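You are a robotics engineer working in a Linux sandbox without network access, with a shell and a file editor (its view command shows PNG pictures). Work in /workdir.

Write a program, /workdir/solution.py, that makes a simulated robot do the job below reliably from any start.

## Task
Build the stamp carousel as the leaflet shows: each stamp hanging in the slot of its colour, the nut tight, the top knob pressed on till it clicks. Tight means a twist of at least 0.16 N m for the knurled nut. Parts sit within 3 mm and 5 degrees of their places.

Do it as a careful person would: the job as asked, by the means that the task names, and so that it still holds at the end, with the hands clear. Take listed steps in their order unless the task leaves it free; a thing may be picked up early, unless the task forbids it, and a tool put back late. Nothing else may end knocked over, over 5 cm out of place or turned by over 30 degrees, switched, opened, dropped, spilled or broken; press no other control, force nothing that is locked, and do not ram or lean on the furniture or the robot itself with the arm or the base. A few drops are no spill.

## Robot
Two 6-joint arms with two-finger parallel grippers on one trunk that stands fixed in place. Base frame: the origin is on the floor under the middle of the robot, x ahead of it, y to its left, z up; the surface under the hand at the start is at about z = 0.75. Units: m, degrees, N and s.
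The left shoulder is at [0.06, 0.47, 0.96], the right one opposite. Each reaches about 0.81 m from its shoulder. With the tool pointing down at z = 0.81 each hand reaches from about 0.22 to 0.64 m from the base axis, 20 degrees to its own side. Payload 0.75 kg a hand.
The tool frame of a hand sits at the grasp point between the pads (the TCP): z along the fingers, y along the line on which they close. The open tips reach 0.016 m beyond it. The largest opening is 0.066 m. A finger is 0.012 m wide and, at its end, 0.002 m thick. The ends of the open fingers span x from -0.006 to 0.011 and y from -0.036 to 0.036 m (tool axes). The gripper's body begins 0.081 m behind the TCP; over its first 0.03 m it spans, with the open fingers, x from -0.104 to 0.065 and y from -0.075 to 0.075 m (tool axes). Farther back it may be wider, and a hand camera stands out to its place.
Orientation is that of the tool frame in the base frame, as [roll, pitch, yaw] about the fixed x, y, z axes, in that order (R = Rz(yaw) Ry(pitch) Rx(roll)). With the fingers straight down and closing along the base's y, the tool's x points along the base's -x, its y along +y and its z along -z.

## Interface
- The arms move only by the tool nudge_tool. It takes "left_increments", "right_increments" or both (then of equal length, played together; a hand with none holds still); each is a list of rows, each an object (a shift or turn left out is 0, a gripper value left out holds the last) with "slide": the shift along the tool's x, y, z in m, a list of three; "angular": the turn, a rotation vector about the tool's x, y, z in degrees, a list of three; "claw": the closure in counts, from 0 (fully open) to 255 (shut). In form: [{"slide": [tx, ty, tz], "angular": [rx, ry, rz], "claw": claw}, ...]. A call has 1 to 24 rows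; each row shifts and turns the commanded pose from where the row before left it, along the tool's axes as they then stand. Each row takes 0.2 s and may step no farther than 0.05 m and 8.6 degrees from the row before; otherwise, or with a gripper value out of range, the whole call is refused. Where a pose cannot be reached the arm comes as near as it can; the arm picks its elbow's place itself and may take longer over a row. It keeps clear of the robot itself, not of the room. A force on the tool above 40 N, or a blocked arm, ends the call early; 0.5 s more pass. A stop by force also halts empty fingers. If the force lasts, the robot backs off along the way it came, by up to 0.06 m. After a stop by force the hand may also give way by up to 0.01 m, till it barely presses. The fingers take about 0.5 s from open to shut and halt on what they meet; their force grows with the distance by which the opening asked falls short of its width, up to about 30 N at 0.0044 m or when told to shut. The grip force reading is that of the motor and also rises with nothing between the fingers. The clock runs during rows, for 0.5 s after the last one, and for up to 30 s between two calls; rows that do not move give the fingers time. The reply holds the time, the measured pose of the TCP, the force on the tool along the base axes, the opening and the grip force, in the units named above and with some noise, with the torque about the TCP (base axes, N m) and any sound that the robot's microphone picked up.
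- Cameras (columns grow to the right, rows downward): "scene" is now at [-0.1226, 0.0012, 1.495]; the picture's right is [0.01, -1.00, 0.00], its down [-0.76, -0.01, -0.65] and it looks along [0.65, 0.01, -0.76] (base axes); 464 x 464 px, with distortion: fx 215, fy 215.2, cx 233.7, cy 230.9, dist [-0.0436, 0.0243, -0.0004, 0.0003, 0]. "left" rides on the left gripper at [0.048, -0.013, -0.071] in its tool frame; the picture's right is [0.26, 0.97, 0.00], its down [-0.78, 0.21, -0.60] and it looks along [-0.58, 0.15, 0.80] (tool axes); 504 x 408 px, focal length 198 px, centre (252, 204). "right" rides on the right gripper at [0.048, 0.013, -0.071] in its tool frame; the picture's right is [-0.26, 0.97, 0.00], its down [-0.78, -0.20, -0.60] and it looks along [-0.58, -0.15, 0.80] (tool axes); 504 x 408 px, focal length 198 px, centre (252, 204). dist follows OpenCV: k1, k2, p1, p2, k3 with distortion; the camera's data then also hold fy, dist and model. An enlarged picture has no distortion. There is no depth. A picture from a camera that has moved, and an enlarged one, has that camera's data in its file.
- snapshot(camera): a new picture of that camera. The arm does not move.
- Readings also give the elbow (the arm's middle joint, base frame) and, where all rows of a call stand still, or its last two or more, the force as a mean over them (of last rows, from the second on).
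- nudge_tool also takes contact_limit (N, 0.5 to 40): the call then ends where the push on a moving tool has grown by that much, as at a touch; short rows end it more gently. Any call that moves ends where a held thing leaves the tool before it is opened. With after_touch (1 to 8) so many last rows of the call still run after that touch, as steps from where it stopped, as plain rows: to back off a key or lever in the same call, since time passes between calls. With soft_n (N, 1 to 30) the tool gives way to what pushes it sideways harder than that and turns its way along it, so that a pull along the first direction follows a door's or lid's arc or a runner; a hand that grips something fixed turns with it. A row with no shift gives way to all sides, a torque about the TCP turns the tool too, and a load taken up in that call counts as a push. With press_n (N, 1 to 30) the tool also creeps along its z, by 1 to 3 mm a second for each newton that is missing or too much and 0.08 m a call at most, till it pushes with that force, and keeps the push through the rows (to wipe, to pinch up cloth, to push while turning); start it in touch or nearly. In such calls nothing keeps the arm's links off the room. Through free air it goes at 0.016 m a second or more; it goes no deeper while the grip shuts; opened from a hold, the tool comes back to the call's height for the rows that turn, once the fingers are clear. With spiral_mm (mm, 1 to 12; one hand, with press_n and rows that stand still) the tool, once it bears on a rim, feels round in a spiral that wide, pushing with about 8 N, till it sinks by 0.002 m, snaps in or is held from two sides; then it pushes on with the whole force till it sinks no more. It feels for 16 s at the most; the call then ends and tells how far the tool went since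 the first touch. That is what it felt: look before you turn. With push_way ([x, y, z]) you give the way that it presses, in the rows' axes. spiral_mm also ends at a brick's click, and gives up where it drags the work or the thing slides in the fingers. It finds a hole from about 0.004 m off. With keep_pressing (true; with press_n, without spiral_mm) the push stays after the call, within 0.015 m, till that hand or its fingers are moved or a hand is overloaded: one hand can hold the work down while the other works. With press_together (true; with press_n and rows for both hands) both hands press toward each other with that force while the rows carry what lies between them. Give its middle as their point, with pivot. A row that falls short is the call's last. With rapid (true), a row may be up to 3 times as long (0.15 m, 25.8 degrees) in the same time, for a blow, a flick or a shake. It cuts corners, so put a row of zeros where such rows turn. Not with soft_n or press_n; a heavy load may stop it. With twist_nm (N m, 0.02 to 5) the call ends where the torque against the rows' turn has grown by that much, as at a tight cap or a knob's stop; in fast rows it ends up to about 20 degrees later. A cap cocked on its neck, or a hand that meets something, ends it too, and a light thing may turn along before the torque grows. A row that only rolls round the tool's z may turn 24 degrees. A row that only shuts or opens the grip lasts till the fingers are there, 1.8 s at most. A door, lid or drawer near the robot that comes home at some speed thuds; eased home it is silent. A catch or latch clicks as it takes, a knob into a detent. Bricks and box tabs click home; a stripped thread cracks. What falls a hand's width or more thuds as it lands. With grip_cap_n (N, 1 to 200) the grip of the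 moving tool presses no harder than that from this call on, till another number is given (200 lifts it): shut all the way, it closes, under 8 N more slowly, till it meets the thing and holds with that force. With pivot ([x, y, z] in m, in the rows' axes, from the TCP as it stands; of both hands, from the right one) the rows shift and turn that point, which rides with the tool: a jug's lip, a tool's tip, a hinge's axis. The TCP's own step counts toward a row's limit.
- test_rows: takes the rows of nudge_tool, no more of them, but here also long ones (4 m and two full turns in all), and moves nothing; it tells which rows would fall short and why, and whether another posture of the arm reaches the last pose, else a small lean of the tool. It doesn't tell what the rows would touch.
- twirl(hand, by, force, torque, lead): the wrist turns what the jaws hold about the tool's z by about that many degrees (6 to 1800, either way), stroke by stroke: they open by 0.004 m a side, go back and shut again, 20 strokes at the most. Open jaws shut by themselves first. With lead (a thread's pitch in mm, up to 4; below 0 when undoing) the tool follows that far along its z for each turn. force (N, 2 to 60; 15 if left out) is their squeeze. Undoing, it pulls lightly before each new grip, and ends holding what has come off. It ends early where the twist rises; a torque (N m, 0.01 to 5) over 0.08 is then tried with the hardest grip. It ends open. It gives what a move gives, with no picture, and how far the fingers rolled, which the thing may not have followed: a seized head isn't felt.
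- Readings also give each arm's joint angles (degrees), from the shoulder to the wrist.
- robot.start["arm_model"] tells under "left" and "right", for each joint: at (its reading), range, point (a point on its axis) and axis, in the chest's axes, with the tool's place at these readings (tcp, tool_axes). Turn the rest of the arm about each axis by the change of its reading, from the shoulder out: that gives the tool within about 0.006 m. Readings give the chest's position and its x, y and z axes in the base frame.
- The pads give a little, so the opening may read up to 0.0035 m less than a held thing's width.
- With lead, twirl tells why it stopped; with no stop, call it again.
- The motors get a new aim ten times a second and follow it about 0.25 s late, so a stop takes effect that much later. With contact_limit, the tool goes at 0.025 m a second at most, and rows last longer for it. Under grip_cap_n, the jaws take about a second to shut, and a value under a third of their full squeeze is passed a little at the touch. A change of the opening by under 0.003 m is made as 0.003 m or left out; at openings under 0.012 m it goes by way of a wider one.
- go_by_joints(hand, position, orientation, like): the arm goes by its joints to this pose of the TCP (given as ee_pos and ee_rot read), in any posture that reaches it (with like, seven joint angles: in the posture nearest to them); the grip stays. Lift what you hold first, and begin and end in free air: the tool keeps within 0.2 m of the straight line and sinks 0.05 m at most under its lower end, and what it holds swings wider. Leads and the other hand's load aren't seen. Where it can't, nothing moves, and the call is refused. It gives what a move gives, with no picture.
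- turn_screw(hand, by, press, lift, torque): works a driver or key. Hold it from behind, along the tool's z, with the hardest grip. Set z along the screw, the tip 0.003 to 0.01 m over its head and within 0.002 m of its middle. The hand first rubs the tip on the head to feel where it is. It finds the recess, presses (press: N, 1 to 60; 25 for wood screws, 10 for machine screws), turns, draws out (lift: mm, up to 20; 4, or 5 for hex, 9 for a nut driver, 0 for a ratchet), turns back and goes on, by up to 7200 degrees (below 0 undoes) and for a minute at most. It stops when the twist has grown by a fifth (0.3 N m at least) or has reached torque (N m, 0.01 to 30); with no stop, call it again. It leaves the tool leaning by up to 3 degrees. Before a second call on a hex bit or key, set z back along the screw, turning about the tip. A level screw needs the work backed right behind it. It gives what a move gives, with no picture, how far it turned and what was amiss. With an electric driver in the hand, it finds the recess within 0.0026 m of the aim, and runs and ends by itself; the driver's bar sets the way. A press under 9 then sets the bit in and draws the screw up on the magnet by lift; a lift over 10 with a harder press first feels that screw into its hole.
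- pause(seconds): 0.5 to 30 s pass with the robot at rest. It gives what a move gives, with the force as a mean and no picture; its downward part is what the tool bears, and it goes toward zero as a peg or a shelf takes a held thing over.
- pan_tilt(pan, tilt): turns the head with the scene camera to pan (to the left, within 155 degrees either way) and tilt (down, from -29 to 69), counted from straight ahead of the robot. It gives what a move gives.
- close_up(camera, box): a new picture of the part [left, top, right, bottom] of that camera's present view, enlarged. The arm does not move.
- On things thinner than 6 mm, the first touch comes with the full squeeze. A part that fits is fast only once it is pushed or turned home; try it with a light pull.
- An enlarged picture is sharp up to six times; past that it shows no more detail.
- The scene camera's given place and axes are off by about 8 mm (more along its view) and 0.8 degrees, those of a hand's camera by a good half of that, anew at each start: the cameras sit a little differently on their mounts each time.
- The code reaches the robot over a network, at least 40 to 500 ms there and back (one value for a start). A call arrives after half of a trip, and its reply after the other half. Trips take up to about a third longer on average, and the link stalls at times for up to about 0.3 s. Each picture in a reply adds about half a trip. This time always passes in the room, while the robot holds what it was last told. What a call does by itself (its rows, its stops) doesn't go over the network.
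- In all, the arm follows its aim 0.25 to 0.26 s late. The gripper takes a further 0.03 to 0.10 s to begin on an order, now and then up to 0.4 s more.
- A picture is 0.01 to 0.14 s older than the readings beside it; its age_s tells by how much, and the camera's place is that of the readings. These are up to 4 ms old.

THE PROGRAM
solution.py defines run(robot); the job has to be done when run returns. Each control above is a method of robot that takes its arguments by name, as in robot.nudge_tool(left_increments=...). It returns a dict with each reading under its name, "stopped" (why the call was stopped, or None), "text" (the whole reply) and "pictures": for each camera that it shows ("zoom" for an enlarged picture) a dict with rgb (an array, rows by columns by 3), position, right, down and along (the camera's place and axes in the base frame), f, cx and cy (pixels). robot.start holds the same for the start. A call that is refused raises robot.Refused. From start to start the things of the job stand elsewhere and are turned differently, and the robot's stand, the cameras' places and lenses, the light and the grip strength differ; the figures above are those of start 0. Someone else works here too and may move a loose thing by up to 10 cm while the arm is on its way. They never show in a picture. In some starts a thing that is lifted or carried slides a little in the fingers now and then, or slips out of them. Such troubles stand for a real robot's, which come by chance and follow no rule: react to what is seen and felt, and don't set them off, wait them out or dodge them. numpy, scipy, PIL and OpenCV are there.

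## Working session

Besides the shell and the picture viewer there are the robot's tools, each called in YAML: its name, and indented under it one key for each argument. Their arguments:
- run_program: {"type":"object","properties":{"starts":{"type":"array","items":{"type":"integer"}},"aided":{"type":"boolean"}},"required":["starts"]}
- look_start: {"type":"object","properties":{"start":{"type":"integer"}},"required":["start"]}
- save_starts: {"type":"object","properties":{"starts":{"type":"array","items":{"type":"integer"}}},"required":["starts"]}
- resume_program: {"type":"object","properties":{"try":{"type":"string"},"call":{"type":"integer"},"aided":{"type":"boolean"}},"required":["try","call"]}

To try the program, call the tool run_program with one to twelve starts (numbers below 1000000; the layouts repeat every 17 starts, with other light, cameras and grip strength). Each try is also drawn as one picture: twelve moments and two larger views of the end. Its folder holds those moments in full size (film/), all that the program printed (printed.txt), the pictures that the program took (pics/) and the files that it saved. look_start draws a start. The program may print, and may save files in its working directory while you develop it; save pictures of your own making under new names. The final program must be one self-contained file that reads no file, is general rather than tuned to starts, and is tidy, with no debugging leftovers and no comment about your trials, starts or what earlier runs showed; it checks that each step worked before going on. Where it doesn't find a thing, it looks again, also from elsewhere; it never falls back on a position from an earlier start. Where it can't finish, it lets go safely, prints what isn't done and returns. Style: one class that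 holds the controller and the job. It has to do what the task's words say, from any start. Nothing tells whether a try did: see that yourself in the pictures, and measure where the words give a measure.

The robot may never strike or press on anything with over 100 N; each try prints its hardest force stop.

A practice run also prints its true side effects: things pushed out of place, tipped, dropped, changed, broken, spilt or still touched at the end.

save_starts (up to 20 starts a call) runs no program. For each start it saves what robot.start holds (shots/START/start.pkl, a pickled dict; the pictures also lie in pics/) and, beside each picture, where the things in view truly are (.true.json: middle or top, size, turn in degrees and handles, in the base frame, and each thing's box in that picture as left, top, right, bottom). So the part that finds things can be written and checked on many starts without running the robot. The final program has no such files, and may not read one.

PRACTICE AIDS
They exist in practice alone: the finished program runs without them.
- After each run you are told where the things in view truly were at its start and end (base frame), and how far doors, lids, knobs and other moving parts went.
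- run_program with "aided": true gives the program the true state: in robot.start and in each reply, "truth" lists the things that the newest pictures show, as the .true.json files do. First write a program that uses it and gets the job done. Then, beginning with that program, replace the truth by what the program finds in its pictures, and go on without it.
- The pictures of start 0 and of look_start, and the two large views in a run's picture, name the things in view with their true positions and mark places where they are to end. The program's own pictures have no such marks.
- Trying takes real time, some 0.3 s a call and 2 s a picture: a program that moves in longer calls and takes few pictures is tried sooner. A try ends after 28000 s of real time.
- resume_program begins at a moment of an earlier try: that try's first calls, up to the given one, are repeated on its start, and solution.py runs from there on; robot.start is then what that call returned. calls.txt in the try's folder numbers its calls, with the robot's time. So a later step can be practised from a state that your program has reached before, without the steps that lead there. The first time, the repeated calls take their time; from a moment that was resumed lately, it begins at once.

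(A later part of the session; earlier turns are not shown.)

```bash
cd /workdir; ls; ls dev dev/src; wc -l dev/src/*; cat runs/016_start34/log.txt | head -80
```

```text
dev
pics
runs
shots
solution.py
start0
dev:
an1.py
an2.py
an3.py
an4.py
an5.py
an6.py
an7.py
an8.py
an9.py
build.py
cal.pkl
cal2.pkl
cal3.pkl
core.py
dims.py
e1.py
e2.py
e3.py
fric.pkl
harness.py
kin.py
lib0.py
mont.py
off.py
plot.py
poses.pkl
small.pkl
src
t1.py
t10.py
t11.py
t12.py
t13.py
t14.py
t15.py
t15b.py
t16.py
t17.py
t18.py
t2.py
t3.py
t4.py
t5.py
t6.py
t7.py
t8.py
t9.py
topdown.py
vis0.py

dev/src:
00_head.py
10_kin.py
20_motion.py
30_vision.py
40_calib.py
50_survey.py
60_handle.py
70_job.py
   90 dev/src/00_head.py
   98 dev/src/10_kin.py
  258 dev/src/20_motion.py
  322 dev/src/30_vision.py
   92 dev/src/40_calib.py
  163 dev/src/50_survey.py
  154 dev/src/60_handle.py
  128 dev/src/70_job.py
 1305 total
78 SAVE cal t=112 cpu=23
83 confirm foot q0.78 [-1.7 -0.4  0.2] [0. 0.] yaw 0.0
83 PICK right short sleeve 23 [ 376.8 -426.1  755. ]
87 confirm short sleeve q0.87 [ 0.5 -0.2  0.4] [ 0. -0.] yaw 0.0
88   settle [ 0.3 -0.   0.1] -> [ 0.3 -0.   0.1] 0
90   settle [ 0.6  0.8 -0.4] -> [-0.4  0.3  0. ] 1
92   move [ 377.4 -426.5  775.4] [-0.   0.7  1.1] F [ -1.9  -1.7 -10.3]
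93 hold right short sleeve q0.84 w16.9 [14.6 -0.1 35.1] d [-1.8 -0.1  0. ] [-0.1  1.4  0. ]
96 hold right short sleeve q0.81 w16.9 [14.8 -0.  34.9] d [ 0.1  0.  -0.2] [-0.  0.  0.]
100   settle [-2.2  0.3  0.9] -> [-0.2  0.2  0.5] 3
101   move [494.6 -11.7 921.4] [ 0.1  0.1 -1.1] F [13.8 13.3  0.8]
102   move [494.5 -11.8 808.5] [-0.9 -0.8  0.1] F [1.7 2.8 5. ]
105   move [495.4 -11.1 922.5] [0.9 0.9 6. ] F [-2.8 -1.8 -8.5]
105 SAVE short sleeve t=183 cpu=24
111 confirm foot q0.72 [-0.9  1.3 -0. ] [ 0. -0.] yaw 0.0
111 PICK left large disc 26 [475.4 394.6 754.9]
115 confirm large disc q0.86 [-0.8  0.  -0.1] [-0. -0.] yaw -0.1
118   settle [1.5 0.1 0.2] -> [0.7 0.3 0.5] 2
120   settle [ 1.8 -0.2  0.1] -> [ 0.5 -0.4  0.2] 1
122   move [474.8 395.4 774.7] [-0.2  0.4  1.1] F [ 2.8  0.  -8.8]
123 hold left large disc q0.83 w28.4 [ 8.9  0.2 25. ] d [-0.5  0.2  0.3] [-0.1 -0.3  0. ]
126 hold left large disc q0.81 w28.4 [ 8.9  0.1 25.1] d [ 0.  -0.1  0.1] [ 0.   0.1 -0. ]
133   settle [ 0.3 -1.   3.5] -> [0.2 0.1 0.1] 6
134   move [495.5 -10.  921.2] [ 0.2  0.5 -0.8] F [ 20.8 -22.6   4.6]
135   move [495.2 -10.5 818.1] [-0.2  0.2 -2.9] F [ 7.1 -6.5  5.1]
138   move [495.  -10.8 939.3] [ 0.8 -1.   6.2] F [-16.3  18.2  -6.3]
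138 SAVE large disc t=251 cpu=25
144 confirm large disc NONE
144 Traceback (most recent call last):
  File "solution.py", line 1374, in run
    for k in range(3): J.hang('large disc'); J.save('hang')
                       ~~~~~~^^^^^^^^^^^^^^
  File "solution.py", line 1288, in hang
    self.measure_disc(arm, name, tilt)
    ~~~~~~~~~~~~~~~~~^^^^^^^^^^^^^^^^^
  File "solution.py", line 1260, in measure_disc
    raise RuntimeError(f"the {name} is not in its place")
RuntimeError: the large disc is not in its place
```

```bash
cd /workdir; cat dev/src/00_head.py dev/src/10_kin.py dev/src/20_motion.py
```

```text
"""Builds the stamp carousel with two soft arms, guided by their cameras.

The cameras and arms are calibrated against the parts first. Every part is then
found by fitting its outline to the pictures, picked up, checked in the hand,
put in its place and checked there.
"""
from types import SimpleNamespace as Record

import cv2
import numpy as np
from scipy.optimize import linear_sum_assignment
from scipy.spatial.transform import Rotation

MM = 1e-3
DEG = np.pi / 180
UP = np.array([0.0, 0.0, 1.0])


class StampCarousel:
    """The controller of the robot and the job."""

    DESK = 0.750
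    TRAY = 0.755
    RIM = 0.765
    OPENING = 0.066
    PLAY = 0.014
    EASY_TILT = 22
    HAND = 0.2
    STRETCH = 0.592
    STRAIGHT_ELBOW = 24 * DEG
    STRAIGHT_WRIST = 28 * DEG
    # Round parts in mm: cylinders (radius, bottom, top, fillet) and circles on them (radius, height).
    PARTS = {
        "stamp": ([(13.9, 0, 12, 0.5), (4.25, 16, 34, 0), (11, 34, 52, 2)], [(6.5, 52)]),
        "cap": ([(11, -18, 0, 2)], [(6.5, 0)]),
        "dot": ([], [(7, 0)]),
        "short sleeve": ([(9, 0, 36, 0.4)], [(4.6, 36)]),
        "long sleeve": ([(9, 0, 50, 0.4)], [(4.6, 50)]),
        "washer": ([(12, 0, 8.6, 0.3)], [(4.6, 8.6)]),
        "nut": ([(14.8, 4, 14, 0.3)], [(4.5, 14)]),
        "knob": ([(10.4, 0, 21.5, 0.4), (11.9, 1, 20.5, 9)], []),
        "foot": ([(61, 0, 8, 1), (4, 8, 178, 0.8)], []),
        "post": ([(4, -40, 0, 0.8)], []),
        "large disc": ([(15, 6, 19.6, 0.5)], [(4.5, 19.6)]),
        "small disc": ([(15, 6, 19.6, 0.5)], [(4.5, 19.6)]),
        "large disc rim": ([(15, 6, 19.6, 0.5)], [(4.5, 19.6), (75, 6)]),
        "small disc rim": ([(15, 6, 19.6, 0.5)], [(4.5, 19.6), (60, 6)]),
    }
    # The circle (radius, height) on which a part shows its colour.
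    PAINT = {"stamp": (8.3, 52), "cap": (8.3, 0), "dot": (3.5, 0), "short sleeve": (7, 36), "long sleeve": (7, 50),
             "washer": (8.3, 8.6), "nut": (10, 14), "knob": (6, 21)}
    # A usual reading of the white of a stamp's label, and colours in per cent of it.
    WHITE = np.array([190, 188, 180])
    COLOURS = {
        "red": (70, 25, 23), "orange": (91, 55, 28), "yellow": (93, 81, 26), "green": (29, 53, 31),
        "blue": (24, 36, 69), "purple": (45, 32, 62), "pink": (88, 58, 71), "teal": (23, 56, 58),
        "white": (92, 92, 92), "brown": (42, 30, 24), "gray": (53, 55, 57), "black": (22, 22, 23),
        "short sleeve": (65, 66, 70), "long sleeve": (65, 66, 70), "washer": (100, 100, 100),
        "nut": (58, 46, 20), "knob": (22, 22, 24),
    }
    # The width at which a part is held and how far the fingertips go below its top, in mm.
    GRIPS = {"stamp": (22, 14), "short sleeve": (18, 16), "long sleeve": (18, 18), "washer": (24, 7),
             "nut": (29.5, 9.5), "knob": (24, 17), "large disc": (30, 11.5), "small disc": (30, 11.5)}
    STACK = ("short sleeve", "large disc", "long sleeve", "small disc", "washer", "nut", "knob")
    # Radii in mm of a disc's rim, of the seats in its slots and of the ring of dots, the dots' own
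    # radius, and the slots' colours, anticlockwise from above.
    DISCS = {
        "large disc": Record(rim=75, seat=60, ring=39.5, dot=7.4,
                             colours=("red", "orange", "yellow", "green", "blue", "purple")),
        "small disc": Record(rim=60, seat=45, ring=26, dot=6.5,
                             colours=("pink", "teal", "white", "brown", "gray", "black")),
    }
    PLATE = 6
    SHOULDER = 34
    SLOT = 5.2
    # A finger as half spaces (normal in the tool's axes, bound in mm), y counted from its inner face.
    FINGER = np.array([(0, -1, 0, -0.3), (0, 0, 1, 17), (1, 0, 0.36, 16), (-1, 0, 0.36, 12), (0, 1, 0.27, 8),
                       (0, 0, -1, 55)])

    def __init__(self, robot):
        self.robot = robot
        self.state = robot.start
        self.things = {}
        self.shapes = {kind: self.make_shape(kind) for kind in self.PARTS}
        self.head = Record(name="scene", errors=np.zeros(6),
                           spread=np.r_[[10 * MM] * 3, [1 * DEG] * 3])
        self.head.lens = self.make_view(self.head, robot.start["pictures"]["scene"])
        self.arms = [self.make_arm(name) for name in ("left", "right")]
        self.left, self.right = self.arms
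        self.survey = []

    # ------------------------------------------------------------------ kinematics

    @staticmethod
    def spin(vector):
        return cv2.Rodrigues(np.asarray(vector, float))[0]

    @staticmethod
    def angle_of(matrix):
        return cv2.Rodrigues(np.ascontiguousarray(matrix))[0].ravel()

    @staticmethod
    def unit(vectors):
        return vectors / np.maximum(np.linalg.norm(vectors, axis=-1, keepdims=True), 1e-12)

    @staticmethod
    def frame(columns):
        u, _, vt = np.linalg.svd(np.array(columns, float).T)
        return u @ vt

    @staticmethod
    def cross(a, b):
        first, second = [1, 2, 0], [2, 0, 1]
        return a[..., first] * b[..., second] - a[..., second] * b[..., first]

    def make_arm(self, name):
        start = self.robot.start
        model, chest = start["arm_model"][name], np.array(start["chest position"])
        joints = [0, 1, 3, 4, 5, 6]
        arm = Record(
            name=name, joints=joints, held=None, command=None,
            zero=np.radians(model["at"])[joints], limits=np.radians(model["range"])[joints],
            points=np.array(model["point"])[joints] + chest, axes=self.unit(np.array(model["axis"])[joints]),
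            tcp=np.array(model["tcp"]) + chest, tool=self.frame(model["tool_axes"]),
            # Joint offsets, bending of three joints under their load, shift and turn of the camera.
            errors=np.zeros(15),
            spread=np.r_[[2 * DEG] * 6, [0.1 * DEG, 0.2 * DEG, 1 * DEG], [4 * MM] * 3, [0.5 * DEG] * 3])
        arm.shoulder = arm.points[1]
        self.read(arm)
        position, rotation = self.reading(arm)
        picture = start["pictures"][name]
        arm.mount = (rotation.T @ (picture["position"] - position),
                     rotation.T @ self.frame([picture[key] for key in ("right", "down", "along")]))
        arm.lens = self.make_view(arm, picture)
        return arm

    def chain(self, arm, q):
        """The tool's pose at these joint angles, with each joint's axis and a point on it."""
        rotation, shift = np.eye(3), np.zeros(3)
        axes, points = np.empty((6, 3)), np.empty((6, 3))
        for j in range(6):
            axes[j], points[j] = rotation @ arm.axes[j], rotation @ arm.points[j] + shift
            rotation = rotation @ self.spin(arm.axes[j] * (q[j] - arm.zero[j]))
            shift = points[j] - rotation @ arm.points[j]
        return rotation @ arm.tcp + shift, rotation @ arm.tool, axes, points

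    def jacobian(self, point, axes, points):
        return np.vstack([self.cross(axes, point - points).T, axes.T])

    def load(self, arm, q):
        """The torque of the arm's weight on each joint, in N m."""
        _, rotation, axes, points = self.chain(arm, q)
        weights = np.array([7.85, 7.36, 8.34])
        centres = np.array([0.3 * points[1] + 0.7 * points[2], (points[2] + points[4]) / 2,
                            points[4] + 0.08 * rotation[:, 2]])
        torque = np.zeros(6)
        for first, j in enumerate((1, 2, 4)):
            lever = weights[first:] @ (centres[first:] - points[j])
            torque[j] = lever[0] * axes[j, 1] - lever[1] * axes[j, 0]
        return torque

    def bend(self, arm, q):
        """How far each link truly lies from its motor's reading."""
        offset = arm.errors[:6].copy()
        offset[[1, 2, 4]] += arm.errors[6:9] * self.load(arm, q)[[1, 2, 4]]
        return offset

    def tool(self, arm, q=None):
        """The calibrated pose of the tool."""
        q = arm.q if q is None else q
        return self.chain(arm, q + self.bend(arm, q))[:2]

    def reading(self, arm):
        return (np.array(self.state[arm.name + "_ee_pos"]),
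                Rotation.from_euler("xyz", self.state[arm.name + "_ee_rot"], degrees=True).as_matrix())

    def joints_at(self, arm, position, rotation, near):
        """Joint angles close to near that match a pose of the readings."""
        now, turned, axes, points = self.chain(arm, near)
        weight = np.repeat([1 / (0.1 * MM), 1 / (0.04 * DEG)], 3)
        system = self.jacobian(now, axes, points) * weight[:, None]
        miss = np.r_[position - now, self.angle_of(rotation @ turned.T)] * weight
        return near + np.linalg.solve(system.T @ system + np.eye(6) / (0.15 * DEG) ** 2, system.T @ miss)

    def read(self, arm):
        coarse = np.radians(self.state[arm.name + "_joint angles"])[arm.joints]
        arm.q = self.joints_at(arm, *self.reading(arm), coarse)
        arm.width = self.state[arm.name + "_width"]

    # ------------------------------------------------------------------ motion

    def call(self, control, **arguments):
        self.state = getattr(self.robot, control)(**arguments)
        for arm in self.arms:
            self.read(arm)
            if arm.held:
                position, rotation = self.tool(arm)
                arm.held.thing.position = position + rotation @ arm.held.point
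                arm.held.thing.rotation = rotation @ arm.held.rotation
        return self.state

    @staticmethod
    def bare(tilt, reach=0.0):
        """The hold of an empty hand: a point on the tool's axis, and up in the tool's axes at this tilt."""
        return Record(point=np.array([0, 0, reach]), up=-np.array([np.sin(tilt * DEG), 0, np.cos(tilt * DEG)]))

    def pose(self, arm, point, hold, turn=0.0):
        """The pose that has the hold upright at the point, the tool facing away from the shoulder but for turn."""
        side = self.unit(np.array([0, 1.0, 0]) - hold.up[1] * hold.up)
        bearing = np.arctan2(*(point - arm.shoulder)[1::-1]) + turn * DEG
        rotation = self.spin(UP * bearing) @ np.array([self.cross(side, hold.up), side, hold.up])
        return Record(point=np.array(point, float), rotation=rotation, local=hold.point)

    def stretch(self, arm, pose):
        """How far the wrist is from the shoulder in this pose."""
        return np.linalg.norm(pose.point - pose.rotation @ (pose.local + UP * self.HAND) - arm.shoulder)

    def within_reach(self, arm, pose, slack=5 * MM):
        """The pose, drawn toward the shoulder as far as is needed to reach it."""
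        wrist = pose.point - pose.rotation @ (pose.local + UP * self.HAND) - arm.shoulder
        beyond = np.hypot(*wrist[:2]) - np.sqrt(max((self.STRETCH + slack - 1e-6) ** 2 - wrist[2] ** 2, 0))
        return Record(point=pose.point - max(beyond, 0) * self.unit(wrist * [1, 1, 0]),
                      rotation=pose.rotation, local=pose.local)

    def solve(self, arm, pose, q):
        """Joint readings for a pose. Its turn about the vertical gives way to keep the forearm's roll small."""
        weight = 1 / np.array([0.1 * MM] * 3 + [0.1 * DEG, 0.1 * DEG, 8 * DEG])
        roll = np.eye(6)[3] / (20 * DEG) ** 2
        for _ in range(15):
            true = q + self.bend(arm, q)
            position, rotation, axes, points = self.chain(arm, true)
            point = position + rotation @ pose.local
            lean = self.cross(rotation @ pose.rotation[2], UP)
            miss = np.r_[pose.point - point, lean[:2], self.angle_of(pose.rotation @ rotation.T)[2]] * weight
            system = self.jacobian(point, axes, points) * weight[:, None]
            step = np.linalg.solve(system.T @ system + np.diag(roll + 1), system.T @ miss - roll * true)
            q = np.clip(q + step * min(1, 0.3 / np.abs(step).max()), *arm.limits.T)
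            q[2] = max(q[2], self.STRAIGHT_ELBOW)
            if np.abs(step).max() < 0.03 * DEG:
                break
        return q

    def comfortable(self, arm, pose):
        """Whether the arm reaches the pose with neither its elbow nor its wrist close to straight."""
        if self.stretch(arm, pose) > self.STRETCH:
            return False
        bearing = np.arctan2(*(pose.point - arm.shoulder)[1::-1])
        q = self.solve(arm, pose, np.radians([0, 20, 90, 0, 70, 0]) + np.eye(6)[0] * self.heading(arm, bearing))
        return q[4] > self.STRAIGHT_WRIST and abs(q[3]) < 55 * DEG and q[1] > -45 * DEG

    def heading(self, arm, bearing):
        """The first joint's reading that points the arm this way."""
        return arm.zero[0] + (bearing - np.arctan2(*(arm.tcp - arm.shoulder)[1::-1])) * np.sign(arm.axes[0, 2])

    def present(self, arm, local):
        position, rotation = self.tool(arm)
        return Record(point=position + rotation @ local, rotation=rotation, local=local)

    def between(self, arm, first, last, pace):
        """Poses from after the first to the last, at most pace apart, on an arc about the shoulder."""
        ends, turns = [], []
        for pose in (first, last):
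            x, y, z = pose.point - arm.shoulder
            ends.append(np.array([np.arctan2(y, x), np.hypot(x, y), z]))
            turns.append(self.spin(-UP * ends[-1][0]) @ pose.rotation)
        swing = self.angle_of(turns[1] @ turns[0].T)
        count = int(max(np.linalg.norm(last.point - first.point) / pace,
                        (np.linalg.norm(swing) + abs(ends[1][0] - ends[0][0])) / (pace * 200 * DEG))) + 1
        poses = []
        for share in np.arange(1, count + 1) / count:
            bearing, radius, z = ends[0] + share * (ends[1] - ends[0])
            poses.append(self.within_reach(arm, Record(
                point=arm.shoulder + [radius * np.cos(bearing), radius * np.sin(bearing), z],
                rotation=self.spin(UP * bearing) @ self.spin(share * swing) @ turns[0], local=last.local)))
        return poses

    def lead(self, arm, q, way):
        """The command that brings the joints to q against their sag and, going this way, their friction."""
        load = self.load(arm, q)
        sag = np.array([0, -0.12 - 0.17 * load[1], -0.1 * load[2], 0, -0.35 * load[4], 0])
        friction = np.array([0.11, 0.43 + 0.087 * abs(load[1]), 0.41, 0.1, 0.13, 0.1])
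        return q + (sag + friction * way) * DEG

    def send(self, arm, commands, rest=2, **options):
        """Plays joint commands as rows."""
        rows, ends = [], []
        position, rotation = arm.command
        for q in commands:
            goal, turned = self.chain(arm, q)[:2]
            swing = self.angle_of(rotation.T @ turned)
            count = int(max(np.linalg.norm(goal - position) / 0.048, np.linalg.norm(swing) / (8.3 * DEG))) + 1
            step = (goal - position) / count
            for _ in range(count):
                rows.append({"slide": (rotation.T @ step).tolist(), "angular": np.degrees(swing / count).tolist()})
                position, rotation = position + step, rotation @ self.spin(swing / count)
                ends.append((position, rotation))
        rows += [{"slide": [0, 0, 0]}] * rest
        ends += [(position, rotation)] * rest
        for first in range(0, len(rows), 24):
            reply = self.call("nudge_tool", **{arm.name + "_increments": rows[first:first + 24]}, **options)
            arm.command = ends[:first + 24][-1]
            if reply["stopped"] or "out of reach" in reply["text"]:
                self.anchor(arm)
                raise RuntimeError(f"the {arm.name} arm stopped: {reply['stopped'] or 'out of reach'}")

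    def follow(self, arm, poses, rest=2, **options):
        """Moves through the poses, taking up each joint's friction as it changes its way."""
        q, held_at, commands = arm.q, arm.q, []
        for pose in poses:
            q = self.solve(arm, pose, q)
            way = np.clip((q - held_at) / (0.05 * DEG), -1, 1)
            if not commands and len(poses) > 1:
                commands.append(self.lead(arm, arm.q, 0.9 * way))
            held_at = np.where(np.abs(way) == 1, q, held_at)
            commands.append(self.lead(arm, q, way))
        self.send(arm, commands, rest, **options)

    def miss(self, arm, pose):
        return pose.point - self.present(arm, pose.local).point

    def settle(self, arm, pose, tolerance):
        """Corrects the pose until it is met within tolerance sideways, and twice that in height."""
        extra = np.zeros(3)
        for _ in range(7):
            miss = self.miss(arm, pose)
            if np.hypot(*miss[:2]) < tolerance and abs(miss[2]) < 2 * tolerance:
                return True
            extra = 0.7 * extra + 0.4 * np.clip(miss, -3 * MM, 3 * MM)
            self.follow(arm, [self.shifted(pose, extra)], rest=3)
        return False

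    def move(self, arm, pose, pace=0.008, tolerance=None, **options):
        """Goes straight to a pose nearby, pace metres a row."""
        self.follow(arm, self.between(arm, self.present(arm, pose.local), pose, pace), **options)
        if tolerance:
            self.settle(arm, pose, tolerance)

    @staticmethod
    def shifted(pose, shift):
        return Record(point=pose.point + shift, rotation=pose.rotation, local=pose.local)

    def anchor(self, arm):
        """Gives the arm a known commanded pose where it stands."""
        q = self.lead(arm, arm.q, 0)
        position, rotation = self.chain(arm, q)[:2]
        try:
            self.call("go_by_joints", hand=arm.name, position=position.tolist(),
                      orientation=Rotation.from_matrix(rotation).as_euler("xyz", degrees=True).tolist(),
                      like=np.degrees(np.insert(q, 2, 0)).tolist())
            arm.command = position, rotation
        except self.robot.Refused:
            arm.command = position, rotation

    def open_to(self, arm, width):
        """Sets the opening of the fingers; 0 shuts them with their full force."""
        claw = 255 if width == 0 else int(np.clip(252 * (1 - width / self.OPENING), 0, 252))
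        reply = self.call("nudge_tool", **{arm.name + "_increments": [{"claw": claw}, {"claw": claw}]})
        if reply["stopped"]:
            self.anchor(arm)

    # ------------------------------------------------------------------ keeping clear

    def hull(self, arm, width):
        """Points on the gripper, in the tool's axes."""
        x, y, z = arm.mount[0] + arm.errors[-6:-3]
        boxes = [((-27, 30), (-75, 75), (-115, -81)), ((-25, 25), (-30, 30), (-165, -115)),
                 ((-104, -55), (-22, 22), (-142, -100)), ((-55, -25), (-15, 15), (-135, -108)),
                 ((x / MM - 10, x / MM + 19), (y / MM - 13, y / MM + 13), (z / MM - 25, z / MM + 7))]
        for side in (-1, 1):
            for level in (16, 8, 0, -10, -20, -30, -40, -50, -65):
                depth = max(level, -50)
                boxes.append(((-11.5 + 0.36 * depth, 15.5 - 0.36 * depth),
                              sorted(side * (width / 2 / MM + np.array([0, 7 - 0.27 * depth]))), (level, level)))
        points = [np.stack(np.meshgrid(*(np.linspace(low, high, int((high - low + 13) / 14) + 1) for low, high in box)),
                           axis=-1).reshape(-1, 3) for box in boxes]
        return np.vstack(points) * MM

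    def obstacles(self, skip=()):
        """Upright cylinders (x, y, radius, top) around all parts that no hand holds."""
        cylinders = [np.zeros(4)]
        for name, thing in self.things.items():
            if name not in skip and thing.place != "hand":
                axis = thing.rotation[:, 2]
                lean = np.hypot(*axis[:2])
                for radius, bottom, top, _ in self.shapes[thing.kind].bulk:
                    middle, half = thing.position + axis * (bottom + top) / 2, (top - bottom) / 2
                    cylinders.append([*middle[:2], radius + half * lean, middle[2] + half * abs(axis[2]) + radius * lean])
        return np.array(cylinders)

    def clearance(self, poses, points, cylinders, floor=0.0):
        """The least distance between points of the tool, in any of these poses, and the cylinders or the floor."""
        least = 1.0
        for pose in poses:
            world = pose.point + (points - pose.local) @ pose.rotation.T
            near = cylinders[np.hypot(*(cylinders[:, :2] - pose.point[:2]).T) < cylinders[:, 2] + 0.3]
            aside = np.hypot(world[:, :1] - near[:, 0], world[:, 1:2] - near[:, 1]) - near[:, 2]
            above = world[:, 2:] - near[:, 3]
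            gaps = np.hypot(np.maximum(aside, 0), np.maximum(above, 0)) + np.minimum(np.maximum(aside, above), 0)
            least = min(least, gaps.min(initial=1.0), world[:, 2].min() - floor)
        return least

    def carried(self, arm):
        """Points on the gripper and on what it holds."""
        points = self.hull(arm, arm.width)
        if arm.held is None:
            return points
        shape = self.shapes[arm.held.thing.kind]
        rings = [self.circle(radius, height, 8 * MM)[0] for radius in np.arange(shape.radius, 0, -10 * MM)
                 for height in (0, 8 * MM)]
        return np.vstack([points, arm.held.point + np.vstack(rings) @ arm.held.rotation.T])

    def travel(self, arm, goal, tolerance=None, margin=0.014, parking=False):
        """Goes to a pose anywhere: up, across and down, no higher than is needed to keep clear of the parts."""
        if not parking:
            self.park(self.other(arm))
        start = self.present(arm, goal.local)
        points, cylinders = self.carried(arm), self.obstacles()
        ends = min(self.clearance([start, goal], points, cylinders) - 2 * MM, margin)
        best = None
        for height in np.arange(max(start.point[2], goal.point[2]), 1.15, 0.015).tolist() or [1.15]:
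            tops = [self.within_reach(arm, Record(point=np.r_[pose.point[:2], height], rotation=pose.rotation,
                                                  local=goal.local)) for pose in (start, goal)]
            across = self.between(arm, *tops, 0.012)
            room = min(self.clearance(across, points, cylinders, self.RIM) - margin,
                       self.clearance(self.between(arm, tops[1], goal, 0.012), points, cylinders) - ends)
            if best is None or room > best[0] + MM:
                best = room, tops
            if room >= 0:
                break
        first, second = best[1]
        poses = []
        for origin, target, pace in ((start, first, 0.022), (first, second, 0.032), (second, goal, 0.02)):
            if np.linalg.norm(target.point - origin.point) > MM or target is second:
                poses += self.between(arm, origin, target, pace) + [target]
        self.follow(arm, poses[:-1])
        if tolerance:
            self.settle(arm, goal, tolerance)

    def park(self, arm):
        """Moves the hand beside its shoulder, out of the way of the other hand and of the scene camera."""
        spot = arm.shoulder + [0.24, 0.1 * arm.shoulder[1], 0.06]
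        if np.linalg.norm(self.tool(arm)[0] - spot) > 0.03:
            self.travel(arm, self.pose(arm, spot, self.bare(0)), margin=0.03, parking=True)

    def other(self, arm):
        return self.right if arm is self.left else self.left
```

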